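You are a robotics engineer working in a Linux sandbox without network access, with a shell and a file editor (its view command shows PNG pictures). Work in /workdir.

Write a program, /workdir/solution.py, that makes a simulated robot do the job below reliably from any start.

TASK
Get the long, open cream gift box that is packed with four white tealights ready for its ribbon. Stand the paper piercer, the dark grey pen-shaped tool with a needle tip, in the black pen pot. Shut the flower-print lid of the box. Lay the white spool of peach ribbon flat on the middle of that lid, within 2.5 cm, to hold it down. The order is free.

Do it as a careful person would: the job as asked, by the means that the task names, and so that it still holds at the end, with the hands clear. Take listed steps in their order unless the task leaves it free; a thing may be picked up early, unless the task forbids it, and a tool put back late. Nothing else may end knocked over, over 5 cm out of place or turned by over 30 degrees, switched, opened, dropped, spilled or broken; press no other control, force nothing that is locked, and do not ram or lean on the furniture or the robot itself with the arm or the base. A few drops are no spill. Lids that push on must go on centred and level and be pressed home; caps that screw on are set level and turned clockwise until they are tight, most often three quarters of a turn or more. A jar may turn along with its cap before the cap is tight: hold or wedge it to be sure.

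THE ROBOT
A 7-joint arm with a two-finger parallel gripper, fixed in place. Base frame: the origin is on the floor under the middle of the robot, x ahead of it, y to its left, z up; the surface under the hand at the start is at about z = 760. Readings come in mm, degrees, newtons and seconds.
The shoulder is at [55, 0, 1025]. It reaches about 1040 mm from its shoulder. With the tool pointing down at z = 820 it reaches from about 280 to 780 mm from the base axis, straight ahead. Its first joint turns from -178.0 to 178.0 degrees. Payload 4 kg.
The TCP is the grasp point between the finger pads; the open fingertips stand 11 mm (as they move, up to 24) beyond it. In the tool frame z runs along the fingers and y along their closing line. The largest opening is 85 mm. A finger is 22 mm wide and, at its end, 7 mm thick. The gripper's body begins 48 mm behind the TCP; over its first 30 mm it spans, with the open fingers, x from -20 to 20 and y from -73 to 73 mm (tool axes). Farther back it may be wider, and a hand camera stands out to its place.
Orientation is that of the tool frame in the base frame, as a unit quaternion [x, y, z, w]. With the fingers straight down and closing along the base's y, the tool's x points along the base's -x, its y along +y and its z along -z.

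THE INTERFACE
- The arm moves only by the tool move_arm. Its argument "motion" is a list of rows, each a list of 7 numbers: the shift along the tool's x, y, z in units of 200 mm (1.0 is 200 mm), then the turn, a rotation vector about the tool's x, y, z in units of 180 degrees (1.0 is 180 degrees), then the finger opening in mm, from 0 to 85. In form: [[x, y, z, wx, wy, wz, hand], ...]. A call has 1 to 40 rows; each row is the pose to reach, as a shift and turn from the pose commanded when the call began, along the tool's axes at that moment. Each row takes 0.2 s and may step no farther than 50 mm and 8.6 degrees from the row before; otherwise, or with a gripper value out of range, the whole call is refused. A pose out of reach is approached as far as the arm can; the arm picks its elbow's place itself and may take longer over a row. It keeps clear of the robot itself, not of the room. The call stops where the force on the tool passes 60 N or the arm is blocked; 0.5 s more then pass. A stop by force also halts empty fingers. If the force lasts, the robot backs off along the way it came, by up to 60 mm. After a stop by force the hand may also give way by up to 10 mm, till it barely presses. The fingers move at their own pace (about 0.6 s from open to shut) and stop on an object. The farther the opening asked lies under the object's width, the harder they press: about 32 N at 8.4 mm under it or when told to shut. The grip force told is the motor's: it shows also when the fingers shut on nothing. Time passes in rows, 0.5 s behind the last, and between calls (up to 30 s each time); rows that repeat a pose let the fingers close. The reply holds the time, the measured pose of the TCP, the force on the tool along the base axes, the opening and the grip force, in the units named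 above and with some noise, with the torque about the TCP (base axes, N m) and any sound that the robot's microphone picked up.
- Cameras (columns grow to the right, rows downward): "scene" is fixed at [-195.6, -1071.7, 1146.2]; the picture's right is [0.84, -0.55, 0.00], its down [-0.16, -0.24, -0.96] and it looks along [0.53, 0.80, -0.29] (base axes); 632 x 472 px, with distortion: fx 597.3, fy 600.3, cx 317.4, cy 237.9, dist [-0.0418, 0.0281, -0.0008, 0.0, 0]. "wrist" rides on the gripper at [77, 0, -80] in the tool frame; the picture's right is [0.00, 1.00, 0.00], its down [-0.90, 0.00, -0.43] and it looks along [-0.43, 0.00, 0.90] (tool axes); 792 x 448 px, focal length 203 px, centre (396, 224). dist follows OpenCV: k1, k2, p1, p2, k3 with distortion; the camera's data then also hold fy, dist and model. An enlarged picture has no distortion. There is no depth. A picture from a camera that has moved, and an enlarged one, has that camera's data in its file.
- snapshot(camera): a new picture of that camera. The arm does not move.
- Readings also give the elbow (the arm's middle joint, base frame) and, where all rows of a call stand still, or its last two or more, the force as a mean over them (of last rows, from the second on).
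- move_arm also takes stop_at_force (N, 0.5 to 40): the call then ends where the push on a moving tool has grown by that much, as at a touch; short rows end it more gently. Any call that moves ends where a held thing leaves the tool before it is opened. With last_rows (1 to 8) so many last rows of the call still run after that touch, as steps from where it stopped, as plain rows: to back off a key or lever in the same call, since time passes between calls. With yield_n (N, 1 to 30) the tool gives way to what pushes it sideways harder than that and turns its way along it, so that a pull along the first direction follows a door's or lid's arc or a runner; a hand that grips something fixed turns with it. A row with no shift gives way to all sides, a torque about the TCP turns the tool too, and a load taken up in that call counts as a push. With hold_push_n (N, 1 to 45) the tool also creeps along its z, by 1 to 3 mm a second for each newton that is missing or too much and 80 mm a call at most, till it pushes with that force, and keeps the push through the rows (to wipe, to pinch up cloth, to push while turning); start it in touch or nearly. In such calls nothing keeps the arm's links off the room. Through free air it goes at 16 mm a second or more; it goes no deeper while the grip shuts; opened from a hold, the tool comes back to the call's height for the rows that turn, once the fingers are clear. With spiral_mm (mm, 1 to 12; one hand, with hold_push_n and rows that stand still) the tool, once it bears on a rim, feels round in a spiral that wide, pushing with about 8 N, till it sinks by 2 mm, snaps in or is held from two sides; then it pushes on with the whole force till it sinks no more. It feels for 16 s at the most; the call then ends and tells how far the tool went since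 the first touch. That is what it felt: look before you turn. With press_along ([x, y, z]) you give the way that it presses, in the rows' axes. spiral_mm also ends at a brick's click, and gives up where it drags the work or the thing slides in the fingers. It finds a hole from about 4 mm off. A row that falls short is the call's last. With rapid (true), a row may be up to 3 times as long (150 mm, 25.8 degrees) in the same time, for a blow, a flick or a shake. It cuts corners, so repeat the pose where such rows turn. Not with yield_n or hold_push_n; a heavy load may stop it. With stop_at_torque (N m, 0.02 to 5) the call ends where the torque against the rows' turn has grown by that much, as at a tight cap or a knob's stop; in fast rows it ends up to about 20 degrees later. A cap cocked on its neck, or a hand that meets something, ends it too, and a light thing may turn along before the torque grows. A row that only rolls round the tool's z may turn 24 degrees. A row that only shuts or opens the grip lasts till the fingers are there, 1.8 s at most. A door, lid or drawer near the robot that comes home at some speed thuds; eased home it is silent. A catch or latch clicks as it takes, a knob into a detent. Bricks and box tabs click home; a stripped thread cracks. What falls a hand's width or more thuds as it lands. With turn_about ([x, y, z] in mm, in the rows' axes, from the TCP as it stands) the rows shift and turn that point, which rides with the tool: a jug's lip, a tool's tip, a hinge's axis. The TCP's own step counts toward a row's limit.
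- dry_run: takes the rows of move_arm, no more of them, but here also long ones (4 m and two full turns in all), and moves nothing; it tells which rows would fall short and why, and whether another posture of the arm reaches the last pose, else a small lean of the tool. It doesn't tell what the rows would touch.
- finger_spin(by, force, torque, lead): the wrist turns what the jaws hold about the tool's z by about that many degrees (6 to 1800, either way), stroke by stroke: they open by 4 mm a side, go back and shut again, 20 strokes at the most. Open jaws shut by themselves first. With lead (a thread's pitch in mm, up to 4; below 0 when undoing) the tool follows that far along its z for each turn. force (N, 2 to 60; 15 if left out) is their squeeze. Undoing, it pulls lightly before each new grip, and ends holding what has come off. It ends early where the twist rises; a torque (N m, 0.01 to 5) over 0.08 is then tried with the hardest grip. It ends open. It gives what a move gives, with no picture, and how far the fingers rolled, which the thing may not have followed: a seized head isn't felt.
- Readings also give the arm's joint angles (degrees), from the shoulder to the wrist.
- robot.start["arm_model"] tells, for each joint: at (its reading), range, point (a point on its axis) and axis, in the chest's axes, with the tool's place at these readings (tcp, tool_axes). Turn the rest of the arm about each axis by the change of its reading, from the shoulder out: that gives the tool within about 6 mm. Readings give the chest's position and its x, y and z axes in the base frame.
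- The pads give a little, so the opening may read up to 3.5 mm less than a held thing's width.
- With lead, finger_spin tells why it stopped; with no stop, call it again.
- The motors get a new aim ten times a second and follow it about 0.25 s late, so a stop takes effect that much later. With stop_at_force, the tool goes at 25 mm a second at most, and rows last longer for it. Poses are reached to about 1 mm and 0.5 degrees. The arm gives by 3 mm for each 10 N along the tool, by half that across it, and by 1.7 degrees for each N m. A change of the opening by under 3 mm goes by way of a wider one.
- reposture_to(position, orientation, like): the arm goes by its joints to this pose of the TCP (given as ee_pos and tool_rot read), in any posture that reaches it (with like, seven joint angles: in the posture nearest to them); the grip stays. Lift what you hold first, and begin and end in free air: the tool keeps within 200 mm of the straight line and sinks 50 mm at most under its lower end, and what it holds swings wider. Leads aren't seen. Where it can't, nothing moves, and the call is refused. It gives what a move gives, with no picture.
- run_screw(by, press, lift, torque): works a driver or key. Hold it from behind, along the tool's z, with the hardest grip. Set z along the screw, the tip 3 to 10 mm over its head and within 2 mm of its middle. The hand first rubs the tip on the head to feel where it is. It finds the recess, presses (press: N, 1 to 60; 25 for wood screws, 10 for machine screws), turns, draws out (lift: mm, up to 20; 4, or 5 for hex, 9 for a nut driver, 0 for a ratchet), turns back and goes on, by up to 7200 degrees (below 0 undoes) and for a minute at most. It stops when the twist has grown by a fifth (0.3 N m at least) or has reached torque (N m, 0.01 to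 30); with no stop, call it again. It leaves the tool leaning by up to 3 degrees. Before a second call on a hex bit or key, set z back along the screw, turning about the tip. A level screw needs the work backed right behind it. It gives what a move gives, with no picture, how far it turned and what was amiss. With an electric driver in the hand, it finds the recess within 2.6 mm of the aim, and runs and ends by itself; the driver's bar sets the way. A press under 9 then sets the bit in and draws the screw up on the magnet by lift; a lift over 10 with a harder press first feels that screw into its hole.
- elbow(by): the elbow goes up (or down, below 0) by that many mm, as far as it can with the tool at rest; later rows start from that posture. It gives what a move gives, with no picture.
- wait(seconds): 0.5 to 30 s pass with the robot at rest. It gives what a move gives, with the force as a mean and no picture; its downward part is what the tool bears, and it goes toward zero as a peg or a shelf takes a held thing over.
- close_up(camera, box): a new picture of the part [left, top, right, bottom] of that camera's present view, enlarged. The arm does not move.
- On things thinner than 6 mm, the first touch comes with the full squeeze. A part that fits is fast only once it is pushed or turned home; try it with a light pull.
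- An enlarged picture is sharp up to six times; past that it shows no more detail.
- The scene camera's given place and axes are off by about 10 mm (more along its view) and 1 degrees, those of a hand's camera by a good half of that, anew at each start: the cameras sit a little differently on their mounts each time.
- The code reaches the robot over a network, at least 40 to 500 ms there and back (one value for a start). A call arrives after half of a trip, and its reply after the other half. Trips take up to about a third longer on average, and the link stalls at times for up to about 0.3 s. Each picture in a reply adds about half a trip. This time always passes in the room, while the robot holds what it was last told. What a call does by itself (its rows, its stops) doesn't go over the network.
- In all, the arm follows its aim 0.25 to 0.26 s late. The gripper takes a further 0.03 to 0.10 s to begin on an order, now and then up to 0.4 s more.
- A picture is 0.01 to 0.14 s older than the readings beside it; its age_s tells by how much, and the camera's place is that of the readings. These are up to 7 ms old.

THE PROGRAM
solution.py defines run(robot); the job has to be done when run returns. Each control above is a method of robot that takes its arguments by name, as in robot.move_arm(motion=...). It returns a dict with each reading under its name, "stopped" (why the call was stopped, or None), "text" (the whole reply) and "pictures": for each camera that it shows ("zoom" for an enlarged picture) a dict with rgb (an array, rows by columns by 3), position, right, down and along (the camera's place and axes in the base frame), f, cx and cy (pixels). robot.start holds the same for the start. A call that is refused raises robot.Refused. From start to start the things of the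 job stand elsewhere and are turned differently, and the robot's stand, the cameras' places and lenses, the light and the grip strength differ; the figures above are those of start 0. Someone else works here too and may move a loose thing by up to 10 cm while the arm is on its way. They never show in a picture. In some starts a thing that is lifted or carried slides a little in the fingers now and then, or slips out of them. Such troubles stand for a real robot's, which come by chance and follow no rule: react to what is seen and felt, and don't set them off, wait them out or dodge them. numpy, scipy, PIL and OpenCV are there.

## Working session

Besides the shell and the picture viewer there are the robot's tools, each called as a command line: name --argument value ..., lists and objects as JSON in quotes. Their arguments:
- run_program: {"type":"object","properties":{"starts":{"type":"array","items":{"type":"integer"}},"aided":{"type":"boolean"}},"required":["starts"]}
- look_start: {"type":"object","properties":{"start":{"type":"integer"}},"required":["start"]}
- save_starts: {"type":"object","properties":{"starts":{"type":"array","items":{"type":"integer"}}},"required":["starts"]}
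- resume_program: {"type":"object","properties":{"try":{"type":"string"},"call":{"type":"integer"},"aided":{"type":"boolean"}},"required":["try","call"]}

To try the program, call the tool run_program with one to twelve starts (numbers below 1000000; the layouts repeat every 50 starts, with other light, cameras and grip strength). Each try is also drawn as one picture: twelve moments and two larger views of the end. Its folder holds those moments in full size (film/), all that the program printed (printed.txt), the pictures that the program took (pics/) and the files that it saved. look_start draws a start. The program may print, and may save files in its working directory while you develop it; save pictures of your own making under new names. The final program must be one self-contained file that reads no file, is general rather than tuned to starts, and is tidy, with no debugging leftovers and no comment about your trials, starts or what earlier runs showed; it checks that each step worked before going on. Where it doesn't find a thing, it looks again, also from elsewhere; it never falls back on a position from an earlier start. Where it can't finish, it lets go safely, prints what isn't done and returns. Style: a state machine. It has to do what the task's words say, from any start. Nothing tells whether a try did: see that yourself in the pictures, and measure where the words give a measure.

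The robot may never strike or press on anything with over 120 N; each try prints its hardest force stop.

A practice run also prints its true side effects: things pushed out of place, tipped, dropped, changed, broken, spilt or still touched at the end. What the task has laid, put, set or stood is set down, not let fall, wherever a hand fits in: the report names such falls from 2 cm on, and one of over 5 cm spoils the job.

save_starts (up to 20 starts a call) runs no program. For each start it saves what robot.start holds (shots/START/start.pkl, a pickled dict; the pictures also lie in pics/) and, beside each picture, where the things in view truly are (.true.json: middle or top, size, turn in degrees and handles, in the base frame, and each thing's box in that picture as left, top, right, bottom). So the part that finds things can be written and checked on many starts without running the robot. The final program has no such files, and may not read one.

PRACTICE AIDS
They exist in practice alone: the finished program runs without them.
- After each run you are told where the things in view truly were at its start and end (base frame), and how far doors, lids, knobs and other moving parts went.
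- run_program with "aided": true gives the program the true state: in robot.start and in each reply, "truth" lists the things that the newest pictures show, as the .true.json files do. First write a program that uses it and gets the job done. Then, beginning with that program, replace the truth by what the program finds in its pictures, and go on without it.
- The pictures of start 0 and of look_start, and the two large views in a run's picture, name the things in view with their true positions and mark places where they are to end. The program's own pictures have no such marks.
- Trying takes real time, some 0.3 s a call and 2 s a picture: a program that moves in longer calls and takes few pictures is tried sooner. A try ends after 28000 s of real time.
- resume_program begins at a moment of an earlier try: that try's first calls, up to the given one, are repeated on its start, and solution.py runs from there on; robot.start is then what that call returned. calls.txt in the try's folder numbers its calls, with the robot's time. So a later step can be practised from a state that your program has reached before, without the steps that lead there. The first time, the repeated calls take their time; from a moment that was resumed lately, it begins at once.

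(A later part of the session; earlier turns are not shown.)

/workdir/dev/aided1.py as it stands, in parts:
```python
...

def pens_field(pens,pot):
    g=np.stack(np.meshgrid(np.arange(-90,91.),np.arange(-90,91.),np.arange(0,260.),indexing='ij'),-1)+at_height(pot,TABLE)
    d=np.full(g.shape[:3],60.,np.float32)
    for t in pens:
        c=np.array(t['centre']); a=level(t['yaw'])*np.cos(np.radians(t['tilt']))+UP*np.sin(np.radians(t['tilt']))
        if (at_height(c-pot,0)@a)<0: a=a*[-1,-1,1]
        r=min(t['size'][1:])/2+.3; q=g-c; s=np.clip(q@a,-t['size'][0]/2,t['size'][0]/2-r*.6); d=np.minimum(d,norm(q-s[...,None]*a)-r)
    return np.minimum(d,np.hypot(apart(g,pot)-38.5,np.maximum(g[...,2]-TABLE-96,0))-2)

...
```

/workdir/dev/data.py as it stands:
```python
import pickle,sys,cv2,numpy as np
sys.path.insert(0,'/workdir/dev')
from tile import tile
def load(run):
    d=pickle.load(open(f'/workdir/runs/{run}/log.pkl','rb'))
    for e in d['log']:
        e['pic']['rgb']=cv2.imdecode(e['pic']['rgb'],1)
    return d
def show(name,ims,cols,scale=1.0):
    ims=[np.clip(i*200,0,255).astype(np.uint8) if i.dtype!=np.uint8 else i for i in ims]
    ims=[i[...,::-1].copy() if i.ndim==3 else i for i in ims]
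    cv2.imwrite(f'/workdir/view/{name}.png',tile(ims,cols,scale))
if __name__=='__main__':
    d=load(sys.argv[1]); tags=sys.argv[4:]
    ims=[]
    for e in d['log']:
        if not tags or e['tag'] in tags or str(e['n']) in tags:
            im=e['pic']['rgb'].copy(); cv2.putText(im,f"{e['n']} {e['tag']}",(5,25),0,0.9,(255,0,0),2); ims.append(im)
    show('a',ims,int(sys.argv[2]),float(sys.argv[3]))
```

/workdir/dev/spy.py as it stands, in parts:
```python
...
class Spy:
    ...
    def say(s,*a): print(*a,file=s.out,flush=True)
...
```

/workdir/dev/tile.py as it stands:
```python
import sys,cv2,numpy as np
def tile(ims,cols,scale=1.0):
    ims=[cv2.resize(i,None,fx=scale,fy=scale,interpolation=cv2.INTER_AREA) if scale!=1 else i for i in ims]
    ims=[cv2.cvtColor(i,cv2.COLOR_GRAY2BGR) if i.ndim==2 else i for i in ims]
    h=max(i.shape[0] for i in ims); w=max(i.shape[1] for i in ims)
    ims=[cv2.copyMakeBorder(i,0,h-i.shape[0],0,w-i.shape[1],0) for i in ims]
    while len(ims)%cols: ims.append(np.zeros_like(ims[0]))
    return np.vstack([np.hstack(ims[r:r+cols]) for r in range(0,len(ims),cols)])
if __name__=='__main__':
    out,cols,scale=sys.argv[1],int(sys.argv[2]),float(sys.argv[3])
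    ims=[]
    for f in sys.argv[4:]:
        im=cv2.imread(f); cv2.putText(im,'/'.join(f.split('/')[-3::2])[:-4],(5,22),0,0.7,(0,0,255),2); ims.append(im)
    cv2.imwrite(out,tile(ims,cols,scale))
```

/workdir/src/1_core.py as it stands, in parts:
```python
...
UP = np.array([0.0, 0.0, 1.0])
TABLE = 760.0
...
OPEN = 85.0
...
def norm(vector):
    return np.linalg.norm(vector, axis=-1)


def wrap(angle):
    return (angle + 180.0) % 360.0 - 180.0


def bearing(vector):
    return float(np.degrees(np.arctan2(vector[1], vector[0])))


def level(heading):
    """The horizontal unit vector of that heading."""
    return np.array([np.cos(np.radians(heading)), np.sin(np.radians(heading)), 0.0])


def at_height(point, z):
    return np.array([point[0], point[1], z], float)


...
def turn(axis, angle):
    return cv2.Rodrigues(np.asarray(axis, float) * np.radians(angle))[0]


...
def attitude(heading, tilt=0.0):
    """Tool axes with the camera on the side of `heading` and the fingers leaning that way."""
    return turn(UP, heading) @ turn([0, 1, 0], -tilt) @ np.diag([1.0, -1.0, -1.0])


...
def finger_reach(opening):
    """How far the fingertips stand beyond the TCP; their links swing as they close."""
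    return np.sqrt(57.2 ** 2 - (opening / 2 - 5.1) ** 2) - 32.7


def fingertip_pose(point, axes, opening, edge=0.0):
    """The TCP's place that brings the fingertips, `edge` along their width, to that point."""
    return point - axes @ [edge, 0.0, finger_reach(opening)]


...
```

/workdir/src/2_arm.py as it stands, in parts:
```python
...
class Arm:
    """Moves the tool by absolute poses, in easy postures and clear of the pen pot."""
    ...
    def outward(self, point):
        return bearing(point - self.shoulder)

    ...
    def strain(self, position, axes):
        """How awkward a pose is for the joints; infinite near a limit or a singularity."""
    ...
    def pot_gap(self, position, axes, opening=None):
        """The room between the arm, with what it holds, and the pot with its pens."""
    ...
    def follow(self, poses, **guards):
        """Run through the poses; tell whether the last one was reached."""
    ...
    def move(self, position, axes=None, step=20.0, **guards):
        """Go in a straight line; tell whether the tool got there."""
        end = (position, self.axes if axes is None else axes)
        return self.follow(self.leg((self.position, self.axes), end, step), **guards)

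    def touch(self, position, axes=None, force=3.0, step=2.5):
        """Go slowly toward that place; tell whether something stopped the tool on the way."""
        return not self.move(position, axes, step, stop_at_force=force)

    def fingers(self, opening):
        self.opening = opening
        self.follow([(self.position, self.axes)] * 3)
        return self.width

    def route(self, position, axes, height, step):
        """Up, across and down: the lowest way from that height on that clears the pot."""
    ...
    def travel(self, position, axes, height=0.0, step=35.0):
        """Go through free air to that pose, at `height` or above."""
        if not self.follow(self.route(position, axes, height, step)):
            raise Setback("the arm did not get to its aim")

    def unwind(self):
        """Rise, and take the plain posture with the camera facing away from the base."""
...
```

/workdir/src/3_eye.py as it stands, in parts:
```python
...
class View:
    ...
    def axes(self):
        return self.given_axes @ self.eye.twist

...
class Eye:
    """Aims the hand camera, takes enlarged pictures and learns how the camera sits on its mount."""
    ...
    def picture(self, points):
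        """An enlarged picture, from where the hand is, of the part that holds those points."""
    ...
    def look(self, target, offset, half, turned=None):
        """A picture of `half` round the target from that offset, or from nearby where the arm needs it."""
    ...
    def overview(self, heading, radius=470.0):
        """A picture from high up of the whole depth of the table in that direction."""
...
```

```bash
cd /workdir; cat runs/009_start5/trace.txt | cut -c1-190 | sed -n '28,150p'
```

```text
-- shut
24 move 18 t 56.6 [346.2, -405.3, 899.5] F [0.1, 0.2, 0.7] w 85.2 0.0 [-8, 51, 73, 91, -38, 67, -57]
25 pic shut paper piercer [362.0, -594.0, 772.0] -108.0 1 peach ribbon spool [551.0, -630.0, 766.0] 139.0 0
26 move 17 t 61.3 [312.7, -435.5, 912.6] F [0.0, 0.2, -0.7] w 85.2 0.2 [-36, 36, 39, 89, -26, 62, 45]
27 pic shut paper piercer [362.0, -594.0, 772.0] -108.0 1 peach ribbon spool [551.0, -630.0, 766.0] 139.0 0
28 move 7 t 63.9 [295.9, -443.9, 912.1] F [-0.3, -0.5, -0.1] w 85.2 0.1 [-30, 39, 52, 90, -33, 65, 5]
29 pic shut paper piercer [362.0, -594.0, 772.0] -108.0 1 peach ribbon spool [551.0, -630.0, 766.0] 139.0 0
-- pot
30 move 13 t 68.5 [118.8, -422.2, 1007.7] F [-0.5, -0.3, -0.7] w 85.2 0.1 [-31, 14, 63, 107, -18, 54, 19]
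31 pic pot paper piercer [362.0, -594.0, 772.0] -108.0 1 peach ribbon spool [551.0, -630.0, 766.0] 139.0 0
32 move 10 t 71.7 [202.5, -368.4, 998.9] F [-0.4, -1.1, 0.8] w 85.2 0.1 [-32, 21, 50, 97, -14, 73, 40]
33 pic pot paper piercer [362.0, -594.0, 772.0] -108.0 1 peach ribbon spool [551.0, -630.0, 766.0] 139.0 0
34 move 8 t 74.5 [115.7, -348.9, 998.9] F [-0.8, -0.5, -0.7] w 85.2 0.0 [-40, 12, 47, 105, -6, 67, 78]
35 pic pot paper piercer [362.0, -594.0, 772.0] -108.0 1 peach ribbon spool [551.0, -630.0, 766.0] 139.0 0
36 move 29 t 82.3 [189.8, -380.8, 1008.4] F [-0.2, -0.4, -0.3] w 85.2 0.0 [-18, 37, 96, 104, -47, 84, -79]
37 pic pot paper piercer [362.0, -594.0, 772.0] -108.0 1 peach ribbon spool [551.0, -630.0, 766.0] 139.0 0
38 move 10 t 85.5 [99.7, -350.6, 1000.9] F [-1.4, -0.1, 0.1] w 85.2 0.1 [-27, 26, 85, 106, -29, 77, -35]
39 pic pot paper piercer [362.0, -594.0, 772.0] -108.0 1 peach ribbon spool [551.0, -630.0, 766.0] 139.0 0
40 move 8 t 88.3 [21.3, -392.9, 1000.8] F [-0.7, 0.0, 0.1] w 85.2 0.0 [-52, 27, 67, 96, -25, 78, 4]
41 pic pot paper piercer [362.0, -594.0, 772.0] -108.0 1 peach ribbon spool [551.0, -630.0, 766.0] 139.0 0
plan (np.float64(2.064162117887644), np.float64(2.2588796838747793), 50, 190, -5, array([-10,  -4,   4])) 0.6490585532904504
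-- piercer
42 move 22 t 98.2 [358.8, -505.5, 858.3] F [-0.5, 0.5, 0.2] w 85.2 0.1 [-18, 58, 65, 83, -39, 58, -42]
43 pic piercer paper piercer [362.0, -594.0, 772.0] -108.0 1 peach ribbon spool [551.0, -630.0, 766.0] 139.0 0
44 move 11 t 101.7 [368.8, -526.8, 872.0] F [-0.6, 0.2, -0.3] w 85.2 0.0 [-39, 48, 40, 76, -35, 59, 24]
45 pic piercer paper piercer [362.0, -594.0, 772.0] -108.0 1 peach ribbon spool [551.0, -630.0, 766.0] 139.0 0
46 move 3 t 103.4 [304.7, -558.9, 873.7] F [0.4, 0.1, 0.4] w 85.2 0.1 [-46, 48, 40, 76, -35, 60, 24]
47 pic piercer paper piercer [362.0, -594.0, 772.0] -108.0 1 peach ribbon spool [551.0, -630.0, 766.0] 139.0 0
48 move 8 t 106.2 [360.3, -601.0, 840.7] F [-0.6, -1.0, 0.3] w 23.7 0.0 [-49, 65, 46, 45, -41, 82, -28]
-- hover1
49 pic hover1 paper piercer [362.0, -594.0, 772.0] -108.0 1 peach ribbon spool [551.0, -630.0, 766.0] 139.0 0
50 move 2 t 107.8 [359.5, -601.1, 800.9] F [0.3, 0.7, -0.9] w 23.7 0.1 [-49, 68, 47, 48, -43, 78, -26]
51 move 6 t 109.9 [359.5, -602.1, 790.7] F [0.4, 1.1, 1.7] w 23.7 0.0 [-49, 68, 46, 48, -44, 77, -26] stopped in row 6: the force on the tool changed by as much as was asked; the commanded p
52 move 3 t 111.5 [359.6, -602.1, 791.0] F [1.0, 0.6, 1.0] w 10.6 22.8 [-49, 68, 46, 48, -44, 77, -26]
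stage 4.30280937360688 220 -350 195
53 move 2 t 113.0 [358.3, -601.8, 830.4] F [0.2, -0.5, -0.1] w 10.6 23.2 [-49, 66, 47, 46, -42, 81, -27]
-- carry1
54 pic carry1 paper piercer [361.0, -594.0, 811.0] -108.0 1 peach ribbon spool [551.0, -630.0, 766.0] 139.0 0
55 move 31 t 120.5 [220.1, -349.1, 829.4] F [0.3, -0.9, 0.0] w 10.6 23.0 [-48, 30, 24, 116, -20, 38, 100]
56 pic carry1 paper piercer [212.0, -351.0, 811.0] 15.0 1 peach ribbon spool [551.0, -630.0, 766.0] 139.0 0
57 move 2 t 122.2 [218.9, -348.8, 792.1] F [-0.5, 0.6, 0.2] w 10.6 23.2 [-51, 34, 21, 118, -23, 32, 103]
58 move 6 t 124.2 [220.4, -349.6, 784.3] F [0.2, 0.1, 1.3] w 10.6 22.3 [-51, 35, 20, 118, -23, 31, 103] stopped in row 6: the force on the tool changed by as much as was asked; the commanded
59 move 3 t 125.9 [220.5, -349.7, 784.3] F [-0.5, 0.3, -0.7] w 24.2 0.1 [-51, 35, 20, 118, -23, 31, 103]
60 move 3 t 128.0 [221.8, -349.5, 843.2] F [0.0, -0.2, 0.1] w 24.2 0.0 [-48, 28, 24, 115, -18, 40, 98]
61 pic carry1 paper piercer [212.0, -352.0, 765.0] 15.0 0 peach ribbon spool [551.0, -630.0, 766.0] 139.0 0
-- piercer
62 move 28 t 135.6 [251.1, -282.6, 865.2] F [-0.6, -0.1, -0.4] w 84.6 0.2 [2, 46, 82, 120, -44, 60, -64]
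63 pic piercer paper piercer [212.0, -352.0, 765.0] 15.0 0 peach ribbon spool [551.0, -630.0, 766.0] 139.0 0
64 move 19 t 140.6 [196.2, -294.7, 871.7] F [1.2, 0.0, -0.8] w 84.6 0.0 [-30, 20, 46, 126, -24, 40, 52]
65 pic piercer paper piercer [212.0, -352.0, 765.0] 15.0 0 peach ribbon spool [551.0, -630.0, 766.0] 139.0 0
66 move 8 t 143.4 [182.5, -302.3, 872.6] F [-0.2, 0.0, -0.9] w 84.6 0.0 [-21, 25, 62, 126, -32, 44, 11]
67 pic piercer paper piercer [212.0, -352.0, 765.0] 15.0 0 peach ribbon spool [551.0, -630.0, 766.0] 139.0 0
68 move 24 t 149.4 [271.7, -337.0, 822.8] F [0.6, 0.0, 0.6] w 23.5 0.0 [6, 83, 82, 93, -32, 77, -89]
-- hover2
69 pic hover2 paper piercer [212.0, -352.0, 765.0] 15.0 0 peach ribbon spool [551.0, -630.0, 766.0] 139.0 0
70 move 2 t 151.0 [272.0, -335.9, 790.8] F [0.1, -1.1, 0.5] w 23.5 0.1 [6, 85, 80, 93, -35, 75, -91]
71 move 6 t 152.9 [271.0, -335.9, 783.8] F [0.2, -1.1, 1.0] w 23.5 0.0 [6, 86, 79, 93, -35, 74, -91] stopped in row 6: the force on the tool changed by as much as was asked; the commanded p
72 move 3 t 154.8 [271.9, -336.2, 783.9] F [0.3, 0.9, 0.3] w 10.0 22.6 [6, 86, 79, 93, -35, 75, -91]
-- held0
73 pic held0 paper piercer [212.0, -351.0, 765.0] 14.0 1 peach ribbon spool [551.0, -630.0, 766.0] 139.0 0
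74 move 2 t 156.4 [271.8, -335.4, 814.9] F [0.0, -0.8, 0.0] w 10.0 22.8 [6, 83, 81, 93, -32, 76, -90]
-- held1
75 pic held1 paper piercer [211.0, -351.0, 796.0] 14.0 1 peach ribbon spool [551.0, -630.0, 766.0] 139.0 0
hover pulled [0. 0. 0.]
76 move 5 t 158.6 [272.3, -335.9, 942.0] F [-0.3, -1.6, 0.2] w 10.0 22.4 [7, 72, 90, 90, -22, 84, -85]
77 move 22 t 163.8 [85.2, -503.4, 1072.3] F [0.5, -0.5, 0.3] w 10.0 22.6 [-92, 42, 38, 64, -57, 113, -50]
-- held2
78 pic held2 paper piercer [110.0, -498.0, 1012.0] -160.0 95 peach ribbon spool [551.0, -630.0, 766.0] 139.0 0
expected [ 110.  -499.3 1012.1]
-- potcheck
79 pic potcheck paper piercer [110.0, -498.0, 1012.0] -159.0 95 peach ribbon spool [551.0, -630.0, 766.0] 139.0 0
80 move 6 t 166.6 [87.0, -504.1, 1015.5] F [-0.2, 0.4, -0.2] w 10.0 23.2 [-95, 43, 29, 70, -53, 104, -46]
81 move 14 t 170.6 [87.4, -505.4, 935.5] F [-0.6, 0.5, -0.5] w 10.0 23.1 [-95, 48, 28, 75, -53, 97, -39]
-- half
82 pic half paper piercer [111.0, -500.0, 876.0] -159.0 95 peach ribbon spool [551.0, -630.0, 766.0] 139.0 0
83 move 19 t 175.6 [87.3, -504.2, 890.6] F [0.1, 0.2, -1.0] w 10.0 22.9 [-95, 52, 27, 77, -54, 93, -35]
-- in
84 pic in paper piercer [111.0, -499.0, 830.0] -160.0 95 peach ribbon spool [551.0, -630.0, 766.0] 139.0 0
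85 move 3 t 177.6 [87.3, -504.3, 890.6] F [-0.9, 0.5, 0.1] w 14.8 0.1 [-95, 52, 27, 77, -54, 93, -35]
86 move 12 t 180.9 [87.2, -505.0, 979.6] F [-0.2, -0.1, 0.5] w 14.8 0.1 [-95, 45, 28, 72, -52, 101, -43]
-- stood
87 move 25 t 186.7 [116.1, -412.7, 972.9] F [-0.7, -0.4, 0.1] w 85.0 0.1 [-61, 7, 24, 118, -6, 36, 6]
88 pic stood paper piercer [109.0, -501.0, 830.0] -154.0 98 peach ribbon spool [551.0, -630.0, 766.0] 139.0 0
89 move 14 t 190.9 [397.5, -432.9, 998.9] F [-0.6, 0.3, -0.5] w 85.0 0.0 [-44, 24, 12, 86, -7, 55, 6]
90 pic stood paper piercer [109.0, -501.0, 830.0] -154.0 98 peach ribbon spool [551.0, -630.0, 766.0] 139.0 0
-- spool
91 move 11 t 194.3 [432.7, -524.8, 876.5] F [-0.1, 0.0, 0.5] w 85.0 0.0 [-74, 50, -16, 69, -15, 55, 80]
92 pic spool paper piercer [109.0, -501.0, 830.0] -154.0 98 peach ribbon spool [551.0, -630.0, 766.0] 139.0 0
93 move 9 t 197.4 [515.7, -524.5, 875.6] F [-0.3, -0.4, 0.5] w 85.0 0.0 [-41, 45, 15, 79, -20, 32, 15]
94 pic spool paper piercer [109.0, -501.0, 830.0] -154.0 98 peach ribbon spool [551.0, -630.0, 766.0] 139.0 0
95 move 3 t 200.0 [457.6, -570.6, 876.0] F [-0.7, -0.2, -0.1] w 85.0 0.0 [-47, 45, 16, 79, -21, 32, 15]
96 pic spool paper piercer [109.0, -501.0, 830.0] -154.0 98 peach ribbon spool [551.0, -630.0, 766.0] 139.0 0
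spool grip 310 20
97 move 4 t 202.9 [520.8, -595.3, 825.0] F [-0.6, -0.4, 0.4] w 85.0 0.0 [-46, 59, 16, 56, -19, 47, 13]
-- spoolhover
98 pic spoolhover paper piercer [109.0, -501.0, 830.0] -154.0 98 peach ribbon spool [551.0, -630.0, 766.0] 139.0 0
99 move 2 t 204.4 [527.7, -602.7, 792.3] F [0.6, -0.2, 0.2] w 85.0 0.1 [-47, 63, 15, 54, -20, 46, 13]
100 move 8 t 206.7 [531.9, -606.3, 781.9] F [0.0, 0.0, 2.1] w 85.0 0.0 [-47, 64, 15, 52, -20, 46, 12] stopped in row 8: the force on the tool changed by as much as was asked; the commanded p
101 move 1 t 207.7 [531.1, -606.3, 782.2] F [-0.1, 0.2, -0.3] w 85.0 0.0 [-47, 64, 15, 52, -20, 46, 13]
102 move 9 t 210.2 [553.2, -632.4, 782.6] F [-0.2, 0.1, -0.5] w 85.0 0.1 [-48, 70, 16, 37, -19, 54, 10]
103 move 3 t 212.0 [553.4, -631.8, 783.3] F [0.2, -2.5, 1.9] w 82.7 21.4 [-48, 70, 16, 38, -19, 54, 10]
104 move 3 t 213.3 [552.1, -631.9, 827.0] F [0.1, 0.2, -3.6] w 82.7 21.2 [-48, 67, 16, 36, -19, 58, 10]
-- spoolheld
105 pic spoolheld paper piercer [109.0, -501.0, 830.0] -154.0 98 peach ribbon spool [552.0, -632.0, 813.0] 144.0 42
106 move 14 t 217.3 [336.8, -494.4, 829.5] F [1.0, 1.0, -0.4] w 82.7 21.9 [-60, 38, 5, 102, -21, 22, 32]
-- spoolover
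107 pic spoolover paper piercer [103.0, -486.0, 819.0] -102.0 100 peach ribbon spool [336.0, -494.0, 815.0] 145.0 49
108 move 12 t 220.2 [335.5, -494.3, 814.5] F [-0.3, 0.5, -0.2] w 82.7 21.0 [-61, 39, 4, 102, -22, 20, 33] stopped in row 8: the force on the tool changed by as much as was asked; the command
109 move 3 t 221.6 [335.4, -494.3, 814.4] F [0.1, 0.0, -0.6] w 85.1 0.1 [-61, 39, 4, 102, -22, 20, 33]
110 move 9 t 224.1 [319.0, -474.8, 839.9] F [0.4, -0.4, 0.8] w 85.1 0.0 [-61, 34, 4, 106, -21, 21, 33]
111 move 3 t 225.6 [319.9, -473.8, 900.6] F [0.3, 0.2, -0.3] w 85.1 0.1 [-58, 28, 8, 103, -18, 31, 29]
-- laid
112 move 8 t 228.8 [313.2, -396.9, 906.9] F [0.2, 0.0, 0.1] w 85.1 0.1 [-14, 29, 46, 110, -10, 35, -39]
113 pic laid paper piercer [103.0, -486.0, 819.0] -102.0 100 peach ribbon spool [348.0, -509.0, 771.0] 140.0 0
114 move 12 t 232.4 [313.1, -434.6, 926.1] F [0.6, 0.0, -0.5] w 85.1 0.1 [-50, 31, 17, 88, -11, 61, 32]
115 pic laid paper piercer [103.0, -486.0, 819.0] -102.0 100 peach ribbon spool [348.0, -509.0, 771.0] 140.0 0
116 move 7 t 235.0 [296.6, -444.5, 924.6] F [-0.2, 0.7, 0.3] w 85.1 0.0 [-43, 33, 30, 88, -17, 62, -8]
117 pic laid paper piercer [103.0, -486.0, 819.0] -102.0 100 peach ribbon spool [348.0, -509.0, 771.0] 140.0 0
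```

```bash
cd /workdir; cat runs/009_start9/printed.txt | tail; cat runs/009_start9/calls.txt | tail -3 | cut -c1-200; tail -3 runs/009_start9/trace.txt | cut -c1-200; python dev/data.py 009_start5 3 0.6 spool spoolhover spoolheld spoolover; sed -n '/hover1/,/-- piercer/p' runs/009_start2/trace.txt | cut -c1-200 | head -20
```

```text
39 71.1 s close_up
40 74.0 s move_arm
41 74.2 s close_up
39 pic pot paper piercer [730.0, -265.0, 771.0] -63.0 0 peach ribbon spool [892.0, -187.0, 766.0] 3.0 0
40 move 10 t 74.0 [297.5, -565.2, 977.0] F [-0.6, -0.8, 0.7] w 85.2 0.0 [-44, 39, 44, 74, -32, 64, 22]
41 pic pot paper piercer [730.0, -265.0, 771.0] -63.0 0 peach ribbon spool [892.0, -187.0, 766.0] 3.0 0
-- hover1
49 pic hover1 paper piercer [782.0, -266.0, 770.0] -64.0 0 peach ribbon spool [884.0, -129.0, 771.0] 180.0 0
50 move 3 t 84.2 [787.5, -276.0, 800.1] F [0.0, 0.0, 0.6] w 24.4 0.1 [-9, 78, 52, 20, -41, 78, -40]
51 move 6 t 86.0 [785.4, -275.1, 790.8] F [-0.1, 0.3, 0.8] w 24.4 0.2 [-8, 78, 52, 23, -41, 76, -39] stopped in row 6: the force on the tool changed by as much as was asked; the commanded p
52 move 3 t 87.4 [785.4, -275.1, 790.8] F [-0.2, 1.1, 0.5] w 0.0 29.8 [-8, 78, 52, 23, -41, 76, -39]
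stage 4.075787402910121 520 -380 45
53 move 2 t 88.6 [785.4, -274.8, 793.5] F [0.3, -0.2, 0.8] w 0.0 30.3 [-8, 77, 51, 24, -40, 75, -39] stopped in row 2: the held thing left the tool; the commanded pose is now the measured o
-- carry1
54 pic carry1 paper piercer [798.0, -221.0, 770.0] -64.0 0 peach ribbon spool [884.0, -129.0, 771.0] 180.0 0
55 move 3 t 90.1 [785.0, -274.9, 791.8] F [0.2, -0.6, -0.2] w 24.1 0.0 [-8, 78, 51, 24, -40, 75, -39]
56 move 3 t 91.3 [783.5, -275.2, 855.7] F [-0.5, 0.1, -0.1] w 24.1 0.1 [-11, 74, 51, 16, -39, 84, -41]
57 pic carry1 paper piercer [798.0, -221.0, 770.0] -64.0 0 peach ribbon spool [884.0, -129.0, 771.0] 180.0 0
-- piercer
-- hover1
65 pic hover1 paper piercer [798.0, -221.0, 770.0] -64.0 0 peach ribbon spool [884.0, -129.0, 771.0] 180.0 0
66 move 3 t 103.4 [801.2, -230.4, 800.8] F [0.0, 1.0, -0.1] w 23.6 0.1 [-7, 79, 51, 17, -39, 80, -45]
67 move 7 t 105.4 [803.3, -229.5, 791.0] F [-0.2, 0.1, 1.2] w 24.0 0.1 [-7, 80, 51, 16, -39, 80, -46] stopped in row 7: the force on the tool changed by as much as was asked; the commanded p
68 move 3 t 106.8 [803.3, -229.5, 791.5] F [0.6, 0.3, 1.5] w 10.4 41.4 [-7, 80, 51, 16, -39, 80, -46]
stage 4.187940893914584 520 -380 45
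69 move 2 t 108.1 [803.1, -230.8, 832.0] F [-0.7, 1.2, -0.2] w 10.4 41.4 [-10, 79, 50, 7, -38, 86, -48]
```

View /workdir/view/a.png

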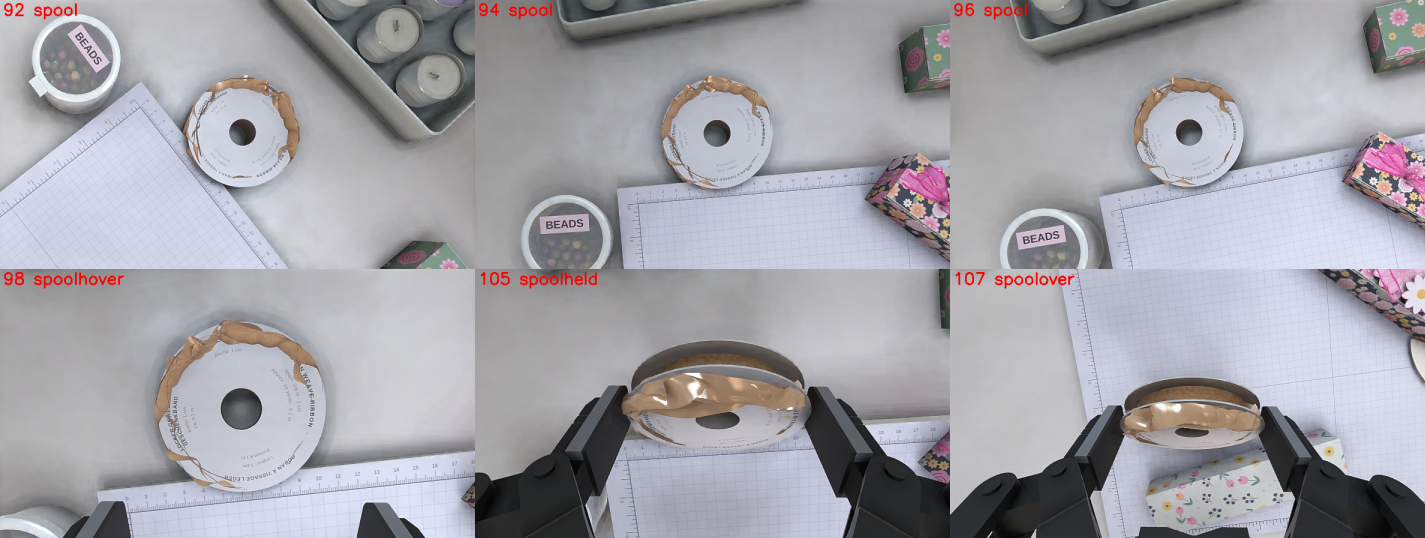

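```bash
cd /workdir; sed -n '/spoolhover/,/-- laid/p' runs/009_start0/trace.txt | cut -c1-170; python - <<'E'
import re,glob,numpy as np
for f in sorted(glob.glob('runs/00[89]*/trace.txt')):
    L=open(f).read().split('\n'); out=[]
    for i,l in enumerate(L):
        if l.startswith('expected'):
            e=np.array(re.findall(r'-?\d+\.?\d*',l),float); p=np.array(re.findall(r'-?\d+\.?\d*',L[i-1].split('piercer')[1])[:5],float); out.append(('held2 err',(p[:3]-e).round(1).tolist(),p[4]))
        if ' pic spoolheld' in l or ' pic spoolover' in l:
            s=np.array(re.findall(r'-?\d+\.?\d*',l.split('ribbon spool')[1])[:5],float)
            j=i-1
            while ' move ' not in L[j]: j-=1
            p=np.array(re.findall(r'-?\d+\.?\d*',L[j].split('[')[1])[:3],float); out.append(((s[:3]-p).round().tolist(),s[4],L[j].split(' w ')[1].split(' [')[0]))
    print(f.split('/')[1],*out)
E
cat runs/009_start9/printed.txt | wc; cat runs/009_start9/film/* 2>/dev/null | wc -c; ls runs/009_start9
```

```text
-- spoolhover
125 pic spoolhover paper piercer [91.0, -597.0, 765.0] 171.0 90 peach ribbon spool [562.0, -467.0, 766.0] 44.0 0
126 move 2 t 234.3 [538.2, -447.0, 791.8] F [-0.5, -0.2, -0.1] w 85.1 0.2 [-50, 58, -15, 62, 15, 57, -6]
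127 move 8 t 236.8 [538.3, -447.3, 776.4] F [-0.3, -0.1, 0.1] w 85.1 0.0 [-50, 60, -15, 62, 15, 55, -6] stopped in row 8: the force on the tool changed by as much as was 
128 move 1 t 237.9 [539.1, -446.5, 777.5] F [-0.6, 0.8, 0.7] w 85.1 0.0 [-50, 59, -15, 62, 15, 55, -6]
129 move 9 t 240.4 [563.4, -468.5, 778.2] F [-0.3, 0.3, -0.1] w 85.1 0.0 [-48, 64, -14, 51, 15, 61, -4]
130 move 3 t 242.0 [563.4, -468.4, 778.4] F [0.3, 0.0, 0.1] w 82.7 28.9 [-48, 64, -14, 51, 15, 61, -4]
131 move 3 t 243.4 [562.8, -468.3, 823.1] F [-0.5, 0.2, 0.0] w 82.7 28.9 [-48, 61, -15, 49, 14, 66, -4]
-- spoolheld
132 pic spoolheld paper piercer [91.0, -597.0, 765.0] 171.0 90 peach ribbon spool [562.0, -467.0, 811.0] 44.0 0
133 move 11 t 246.9 [376.0, -533.0, 824.3] F [-0.4, 0.1, 0.4] w 82.7 29.1 [-69, 52, -17, 70, 14, 56, 11]
-- spoolover
134 pic spoolover paper piercer [91.0, -597.0, 765.0] 171.0 90 peach ribbon spool [374.0, -531.0, 811.0] 43.0 2
135 move 12 t 250.2 [376.4, -533.6, 805.5] F [-0.5, -0.2, 0.3] w 82.7 29.2 [-68, 53, -17, 70, 15, 53, 10] stopped in row 10: the force on the tool changed by as much as w
136 move 3 t 251.6 [376.3, -533.6, 805.4] F [0.5, 0.8, -0.7] w 85.4 0.1 [-68, 53, -17, 70, 15, 53, 10]
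137 move 9 t 254.2 [356.9, -517.4, 830.2] F [-0.3, -0.6, -0.5] w 85.4 0.0 [-70, 49, -17, 76, 14, 53, 11]
138 move 3 t 255.6 [355.6, -517.1, 890.7] F [0.3, 0.4, 0.0] w 85.4 0.0 [-71, 44, -18, 72, 12, 61, 13]
-- laid
008_start3 ('held2 err', [0.4, 0.8, 0.7], np.float64(80.0)) ([-2.0, -0.0, -9.0], np.float64(0.0), '82.9 39.9') ([-2.0, 0.0, -8.0], np.float64(1.0), '82.9 40.3')
008_start4 ('held2 err', [1.4, -0.6, 0.0], np.float64(95.0)) ([-0.0, 1.0, -7.0], np.float64(0.0), '82.3 21.7') ([-0.0, 1.0, -7.0], np.float64(0.0), '82.3 21.5')
009_start0 ('held2 err', [-16.2, -7.3, -158.9], np.float64(90.0)) ('held2 err', [-6.7, -1.5, -159.4], np.float64(90.0)) ([-1.0, 1.0, -12.0], np.float64(0.0), '82.7 28.9') ([-2.0, 2.0, -13.0], np.float64(2.0), '82.7 29.1')
009_start1 ('held2 err', [0.8, 0.4, -0.1], np.float64(95.0)) ([1.0, -1.0, -12.0], np.float64(0.0), '82.7 24.3') ([0.0, -1.0, -11.0], np.float64(0.0), '82.7 23.7')
009_start10 ('held2 err', [-1.4, 0.3, 0.9], np.float64(80.0)) ([-2.0, 3.0, -12.0], np.float64(0.0), '82.4 30.7') ([-0.0, 2.0, -10.0], np.float64(0.0), '82.4 31.1')
009_start12 ('held2 err', [-0.7, 0.4, -3.4], np.float64(95.0)) ([-1.0, 2.0, -8.0], np.float64(0.0), '82.3 30.5') ([-1.0, 2.0, -8.0], np.float64(0.0), '82.3 30.1')
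009_start16 ('held2 err', [0.4, 0.6, 0.5], np.float64(95.0)) ([-2.0, 2.0, -9.0], np.float64(0.0), '82.6 24.5') ([-2.0, 2.0, -9.0], np.float64(0.0), '82.6 23.8')
009_start2 ('held2 err', [1.2, 0.0, 0.0], np.float64(95.0)) ([1.0, -2.0, -12.0], np.float64(0.0), '82.8 36.7') ([2.0, -2.0, -12.0], np.float64(0.0), '82.8 36.7')
009_start20 ('held2 err', [0.5, 0.2, -0.6], np.float64(95.0)) ([-1.0, 0.0, -7.0], np.float64(0.0), '82.4 26.3') ([-2.0, 1.0, -8.0], np.float64(2.0), '82.4 26.6')
009_start27 ('held2 err', [-1.2, 0.2, 0.0], np.float64(95.0)) ([-2.0, 3.0, -9.0], np.float64(0.0), '82.2 24.0') ([-2.0, 3.0, -9.0], np.float64(0.0), '82.2 24.3')
009_start29 ('held2 err', [0.6, -0.2, -1.6], np.float64(95.0)) ([1.0, 4.0, -9.0], np.float64(0.0), '82.2 38.9') ([1.0, 4.0, -9.0], np.float64(0.0), '82.2 37.9')
009_start5 ('held2 err', [0.0, 1.3, -0.1], np.float64(95.0)) ([-0.0, -0.0, -14.0], np.float64(42.0), '82.7 21.2') ([-1.0, 0.0, -14.0], np.float64(49.0), '82.7 21.9')
009_start6 ('held2 err', [-0.1, 1.2, 0.4], np.float64(80.0)) ([-0.0, 0.0, -7.0], np.float64(0.0), '82.3 18.9') ([-1.0, 0.0, -8.0], np.float64(0.0), '82.3 18.6')
009_start9
      0       0       0
2737531
calls.txt
film
film.png
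pics
printed.txt
solution.py
trace.txt
```

```bash
cd /workdir; cat > dev/exp1.py <<'E'

def job(robot):
    arm=Arm(robot); eye=Eye(robot,arm); T=robot.truth
    def tag(t): robot.tag=t; robot.say('--',t)
    C=lambda n: np.array(T[n]['centre'])
    def peek(P,half=70): return eye.picture(P+half*np.array([level(a) for a in range(0,360,30)]))
    arm.unwind(); tag('survey')
    lid=T['flowered gift box lid']; h0=arm.outward(np.array(lid['pivot']))
    for d in (-30,0): eye.overview(h0+d)
    arm.pot=pot=at_height(T['pen pot'].get('centre',T['pen pot'].get('top')),TABLE)
    lid=T['flowered gift box lid']; back=np.cross(lid['axis'],UP); back/=norm(back); piv=np.array(lid['pivot']); mid=piv-back*20
    R=attitude(bearing(back),0)
    def at(ang,off):
        a=np.radians(ang); return fingertip_pose(piv+(-back*np.cos(a)+UP*np.sin(a))*30+(back*np.sin(a)+UP*np.cos(a))*off,R,0,-11)
    arm.opening=0; arm.travel(at(110,14)+UP*40,R); arm.touch(at(110,14),step=5)
    arm.follow([(at(a,1),R) for a in np.arange(110,4,-5)],stop_at_force=5); arm.touch(arm.position-UP*8,step=1.5); arm.move(arm.position+UP*50)
    def inhand(label):
        peek(arm.position+arm.axes[:,2]*30,70); p,a=arm.measured; t=T['paper piercer']
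        print(label,'w',arm.width,arm.reading['finger_force'],'centre in hand',((C('paper piercer')-p)@a).round().tolist(),t['yaw'],t['tilt']); robot.say(t)
    for attempt in range(3):
        arm.opening=OPEN; tag('piercer'); eye.look(C('paper piercer'),UP*220,150)
        c=C('paper piercer'); n=level(T['paper piercer']['yaw']+180); g=c-n*8
        S=at_height(mid,790)
        opts=[]
        for hd in bearing(back)+np.arange(-40,41,10):
            R2=attitude(hd,60); p2=S-level(hd)*45
            if arm.pot_gap(p2,R2)<40: continue
            for s,t in product((1,-1),range(-30,31,5)):
                R=attitude(bearing(n*s),t); R1=turn(UP,hd-bearing(n))@R
                opts.append((arm.strain(fingertip_pose(g-UP*5,R,24),R)+arm.strain(S+UP*25,R1)+arm.strain(p2,R2)+(t/25)**2+((hd-bearing(back))/30)**2,s,t,hd))
        cost,s,t,hd=min(opts); print('plan',round(cost,1),s,t,round(hd-bearing(back))); R=attitude(bearing(n*s),t); e=-np.clip(t,-9,9); p=fingertip_pose(g-UP*5,R,24,e)
        arm.opening=24; arm.travel(p+UP*50,R); arm.move(p+UP*10,R); arm.touch(p-UP*5,R); arm.fingers(0); rel=arm.position-g; W=turn(UP,hd-bearing(n))
        inhand('gripped'); arm.move(arm.position+UP*45)
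        if not(arm.width>7 and arm.follow(arm.route(S+W@rel+UP*20,W@R,0,25))): print('lost in shift'); arm.fingers(24); arm.move(arm.position+UP*60); peek(arm.position-UP*100,200); continue
        inhand('over box'); arm.touch(S+W@rel-UP*8,step=2); arm.fingers(24); arm.move(arm.position+UP*50,step=10); tag('onbox'); peek(S)
        c=C('paper piercer'); n=level(T['paper piercer']['yaw']+180); print('on box',(c-S).round().tolist(),round(wrap(bearing(n)-hd)))
        R=attitude(bearing(n),60); p=c-n*(66.5-22)-R[:,2]*(finger_reach(10)-13)
        arm.travel(p-R[:,2]*35+UP*25,R,860); tag('hover'); peek(c); arm.move(p-R[:,2]*35,R); print('touch',arm.touch(p,R,step=5)); arm.fingers(0); inhand('deep')
        arm.move(arm.position+UP*130,step=30); inhand('lifted')
        out=arm.outward(mid)
        for k,d in enumerate((0,20,0,20,0)):
            if arm.width<7: break
            Q=attitude(out+d,-30); arm.follow(arm.route(at_height(arm.shoulder+level(out+d)*520,1000),Q,0,25)); inhand('carry')
        if arm.width>7:
            arm.travel(p+UP*100,R); arm.move(p+UP*15); arm.touch(p-UP*3); arm.fingers(24); arm.move(arm.position-R[:,2]*40); arm.move(arm.position+UP*80)
        arm.opening=OPEN; eye.overview(out)
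E
cat src/1_core.py src/2_arm.py src/3_eye.py dev/spy.py dev/exp1.py > solution.py
```

```text
(no output)
```

run_program --starts '[0,3]' --aided true

```text
start 0: the program crashed; ended at 0 s after 0 calls; force stops 0; side effects: none; picture: runs/010_start0/film.png
truly, at the start (base frame, mm): paper piercer middle [401.0, -635.0, 770.0], turned -109.0 degrees; pen pot top [132.0, -406.0, 764.0], turned 58.0 degrees; flowered gift box lid middle [396.0, -547.0, 806.0], turned to 110.0 degrees (shut 0.0, open 135.0); peach ribbon spool middle [562.0, -467.0, 766.0], turned 44.0 degrees; pen middle [103.0, -404.0, 835.0], turned -7.0 degrees; pencil middle [117.0, -378.0, 849.0], turned -62.0 degrees; pencil middle [147.0, -434.0, 849.0], turned 120.0 degrees; marker pen middle [121.0, -419.0, 831.0], turned 164.0 degrees; pen middle [147.0, -383.0, 835.0], turned -121.0 degrees; pen middle [160.0, -406.0, 835.0], turned 177.0 degrees; pen pot middle [132.0, -406.0, 809.0], turned 58.0 degrees
truly, at the end (base frame, mm): paper piercer middle [401.0, -635.0, 770.0], turned -109.0 degrees; pen pot top [132.0, -406.0, 764.0], turned 58.0 degrees; flowered gift box lid middle [396.0, -547.0, 806.0], turned to 110.0 degrees (shut 0.0, open 135.0); peach ribbon spool middle [562.0, -467.0, 766.0], turned 44.0 degrees; pen middle [103.0, -404.0, 835.0], turned -7.0 degrees; pencil middle [117.0, -378.0, 849.0], turned -62.0 degrees; pencil middle [147.0, -434.0, 849.0], turned 120.0 degrees; marker pen middle [121.0, -419.0, 831.0], turned 164.0 degrees; pen middle [147.0, -383.0, 835.0], turned -121.0 degrees; pen middle [160.0, -406.0, 835.0], turned 177.0 degrees; pen pot middle [132.0, -406.0, 809.0], turned 58.0 degrees
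truly, parts that move: flowered gift box lid turns from 0 (shut) to 135 (open) degrees: 110 at the start, 110 to 110 on the way, 110 at the end
Traceback (most recent call last):
KeyError: 'run'

start 3: the program crashed; ended at 0 s after 0 calls; force stops 0; side effects: none; picture: runs/010_start3/film.png
truly, at the start (base frame, mm): paper piercer middle [732.0, -166.0, 770.0], turned -64.0 degrees; pen pot top [489.0, -527.0, 764.0], turned -74.0 degrees; flowered gift box lid middle [667.0, -107.0, 806.0], turned to 110.0 degrees (shut 0.0, open 135.0); peach ribbon spool middle [770.0, -60.0, 771.0], turned -90.0 degrees; chipboard tag middle [615.0, 200.0, 761.0], turned -82.0 degrees; chipboard tag middle [690.0, 210.0, 761.0], turned -96.0 degrees; tealight middle [630.0, -56.0, 773.0], turned -90.0 degrees; tealight middle [638.0, -93.0, 773.0], turned -23.0 degrees; flowered gift box middle [641.0, -112.0, 774.0], turned -79.0 degrees; chipboard tag middle [765.0, 190.0, 761.0], turned -78.0 degrees; score board middle [650.0, 404.0, 767.0], turned -90.0 degrees; tealight middle [645.0, -131.0, 773.0], turned 44.0 degrees
truly, at the end (base frame, mm): paper piercer middle [732.0, -166.0, 770.0], turned -64.0 degrees; pen pot top [489.0, -527.0, 764.0], turned -74.0 degrees; flowered gift box lid middle [667.0, -107.0, 806.0], turned to 110.0 degrees (shut 0.0, open 135.0); peach ribbon spool middle [770.0, -60.0, 771.0], turned -90.0 degrees; chipboard tag middle [615.0, 200.0, 761.0], turned -82.0 degrees; chipboard tag middle [690.0, 210.0, 761.0], turned -96.0 degrees; tealight middle [630.0, -56.0, 773.0], turned -90.0 degrees; tealight middle [638.0, -93.0, 773.0], turned -23.0 degrees; flowered gift box middle [641.0, -112.0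, 774.0], turned -79.0 degrees; chipboard tag middle [765.0, 190.0, 761.0], turned -78.0 degrees; score board middle [650.0, 404.0, 767.0], turned -90.0 degrees; tealight middle [645.0, -131.0, 773.0], turned 44.0 degrees
truly, parts that move: flowered gift box lid turns from 0 (shut) to 135 (open) degrees: 110 at the start, 110 to 110 on the way, 110 at the end
Traceback (most recent call last):
KeyError: 'run'
```

```bash
cd /workdir; python - <<'E'
s=open('dev/aided1.py').read()
i=s.index('def pens_field'); head=s[:i]; open('dev/aided1.py','w').write('\n'+s[i:])
open('dev/spy.py','a').write('\n'+head)
E
tail -8 dev/spy.py; cat src/1_core.py src/2_arm.py src/3_eye.py dev/spy.py dev/exp1.py > solution.py; python -c "import solution; print(solution.run)"
```

```text
        st=dict(s.start); pickle.dump(dict(start=st,log=s.log),open('log.pkl','wb')); s.out.close()

def run(robot):
    robot=Spy(robot)
    try: job(robot)
    except Setback as e: print('SETBACK',e); robot.say('SETBACK',e)
    finally: robot.save()

<function run at 0x7f4a81f11080>
```

run_program --starts '[0,3]' --aided true

```text
start 0: the program ran to its end; ended at 92 s after 43 calls; force stops 0; side effects: none; picture: runs/011_start0/film.png
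truly, at the start (base frame, mm): paper piercer middle [401.0, -635.0, 770.0], turned -109.0 degrees; pen pot top [132.0, -406.0, 764.0], turned 58.0 degrees; flowered gift box lid middle [396.0, -547.0, 806.0], turned to 110.0 degrees (shut 0.0, open 135.0); peach ribbon spool middle [562.0, -467.0, 766.0], turned 44.0 degrees; pen middle [103.0, -404.0, 835.0], turned -7.0 degrees; pencil middle [117.0, -378.0, 849.0], turned -62.0 degrees; pencil middle [147.0, -434.0, 849.0], turned 120.0 degrees; marker pen middle [121.0, -419.0, 831.0], turned 164.0 degrees; pen middle [147.0, -383.0, 835.0], turned -121.0 degrees; pen middle [160.0, -406.0, 835.0], turned 177.0 degrees; pen pot middle [132.0, -406.0, 809.0], turned 58.0 degrees
truly, at the end (base frame, mm): paper piercer middle [401.0, -635.0, 770.0], turned -109.0 degrees; pen pot top [132.0, -406.0, 764.0], turned 58.0 degrees; flowered gift box lid middle [372.0, -531.0, 784.0], turned to -0.0 degrees (shut 0.0, open 135.0); peach ribbon spool middle [562.0, -467.0, 766.0], turned 44.0 degrees; flowered gift box middle [374.0, -532.0, 774.0], turned -124.0 degrees; grid pad middle [369.0, -649.0, 762.0], turned -135.0 degrees; bone folder middle [264.0, -697.0, 768.0], turned 167.0 degrees; finished gift middle [392.0, -734.0, 782.0], turned -177.0 degrees; ribbon middle [564.0, -468.0, 766.0], its own corners [[574.0, -499.0, 771.0], [574.0, -499.0, 762.0], [599.0, -460.0, 762.0], [599.0, -461.0, 771.0]], 14% lying open; pencil middle [147.0, -434.0, 849.0], turned 120.0 degrees; pen middle [160.0, -406.0, 835.0], turned 177.0 degrees; bead pot lid middle [613.0, -532.0, 784.0], turned -135.0 degrees; pen middle [147.0, -383.0, 835.0], turned -121.0 degrees; bead pot middle [615.0, -534.0, 773.0], turned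 -135.0 degrees; marker pen middle [121.0, -419.0, 831.0], turned 164.0 degrees; pen pot middle [132.0, -406.0, 809.0], turned 58.0 degrees
truly, parts that move: flowered gift box lid turns from 0 (shut) to 135 (open) degrees: 110 at the start, -0 to 110 on the way, -0 at the end
plan inf -1 -30 -40
gripped w 0.0 25.6 centre in hand [90.0, -65.0, 20.0] -109.0 0
lost in shift
plan inf -1 -30 -40
gripped w 0.0 25.9 centre in hand [90.0, -65.0, 21.0] -109.0 0
lost in shift
plan inf -1 -30 -40
gripped w 0.0 25.0 centre in hand [94.0, -67.0, 20.0] -109.0 0
lost in shift

start 3: the program ran to its end; ended at 217 s after 130 calls; force stops 0; side effects: none; picture: runs/011_start3/film.png
truly, at the start (base frame, mm): paper piercer middle [732.0, -166.0, 770.0], turned -64.0 degrees; pen pot top [489.0, -527.0, 764.0], turned -74.0 degrees; flowered gift box lid middle [667.0, -107.0, 806.0], turned to 110.0 degrees (shut 0.0, open 135.0); peach ribbon spool middle [770.0, -60.0, 771.0], turned -90.0 degrees; chipboard tag middle [615.0, 200.0, 761.0], turned -82.0 degrees; chipboard tag middle [690.0, 210.0, 761.0], turned -96.0 degrees; tealight middle [630.0, -56.0, 773.0], turned -90.0 degrees; tealight middle [638.0, -93.0, 773.0], turned -23.0 degrees; flowered gift box middle [641.0, -112.0, 774.0], turned -79.0 degrees; chipboard tag middle [765.0, 190.0, 761.0], turned -78.0 degrees; score board middle [650.0, 404.0, 767.0], turned -90.0 degrees; tealight middle [645.0, -131.0, 773.0], turned 44.0 degrees
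truly, at the end (base frame, mm): paper piercer middle [648.0, -108.0, 790.0], turned -139.0 degrees; pen pot top [489.0, -527.0, 764.0], turned -74.0 degrees; flowered gift box lid middle [645.0, -109.0, 784.0], turned to -0.0 degrees (shut 0.0, open 135.0); peach ribbon spool middle [770.0, -60.0, 771.0], turned -90.0 degrees; flowered gift box middle [648.0, -109.0, 774.0], turned -77.0 degrees
truly, parts that move: flowered gift box lid turns from 0 (shut) to 135 (open) degrees: 110 at the start, -0 to 110 on the way, -0 at the end
plan 5.2 1 -10 30
gripped w 10.2 43.5 centre in hand [17.0, 0.0, 18.0] -64.0 0
over box w 10.2 43.6 centre in hand [17.0, 0.0, 18.0] -139.0 0
on box [7.0, 7.0, 0.0] 0
touch True
deep w 10.3 43.6 centre in hand [25.0, 0.0, 58.0] -139.0 0
lifted w 10.3 44.0 centre in hand [26.0, -0.0, 57.0] -139.0 0
carry w 10.3 44.2 centre in hand [26.0, 0.0, 58.0] 180.0 86
carry w 10.3 43.9 centre in hand [25.0, -0.0, 57.0] 176.0 86
carry w 10.3 43.5 centre in hand [25.0, -0.0, 57.0] 176.0 86
carry w 10.3 43.4 centre in hand [25.0, -0.0, 57.0] 179.0 85
carry w 10.3 43.7 centre in hand [25.0, 0.0, 58.0] -177.0 86
plan 4.1 1 -5 30
gripped w 10.2 44.4 centre in hand [12.0, 0.0, 19.0] -139.0 1
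over box w 10.2 43.8 centre in hand [12.0, 0.0, 19.0] -139.0 2
on box [7.0, 5.0, 0.0] 1
touch False
deep w 10.4 43.9 centre in hand [24.0, 1.0, 51.0] -139.0 1
lifted w 10.4 43.6 centre in hand [-24.0, 0.0, 59.0] -138.0 56
carry w 10.4 43.9 centre in hand [-24.0, 0.0, 59.0] -8.0 142
carry w 10.4 44.0 centre in hand [-24.0, -0.0, 59.0] -6.0 142
carry w 10.4 43.8 centre in hand [-24.0, -0.0, 60.0] -7.0 142
carry w 10.4 43.7 centre in hand [-25.0, -1.0, 60.0] -5.0 141
carry w 10.4 43.6 centre in hand [-24.0, 0.0, 60.0] -6.0 141
plan 4.1 1 -5 30
gripped w 10.5 43.9 centre in hand [14.0, 0.0, 19.0] -139.0 1
over box w 10.5 43.5 centre in hand [14.0, -0.0, 18.0] -139.0 1
on box [7.0, 5.0, 0.0] 0
touch False
deep w 10.5 44.2 centre in hand [22.0, -1.0, 50.0] -138.0 1
lifted w 10.5 44.2 centre in hand [22.0, -0.0, 51.0] -139.0 2
carry w 10.5 43.7 centre in hand [18.0, 0.0, 52.0] -15.0 90
carry w 10.5 43.3 centre in hand [19.0, 0.0, 52.0] -28.0 90
carry w 10.5 44.1 centre in hand [18.0, 1.0, 52.0] -27.0 90
carry w 10.5 43.5 centre in hand [19.0, 0.0, 52.0] -14.0 91
carry w 10.5 44.0 centre in hand [19.0, -0.0, 52.0] -14.0 91
```

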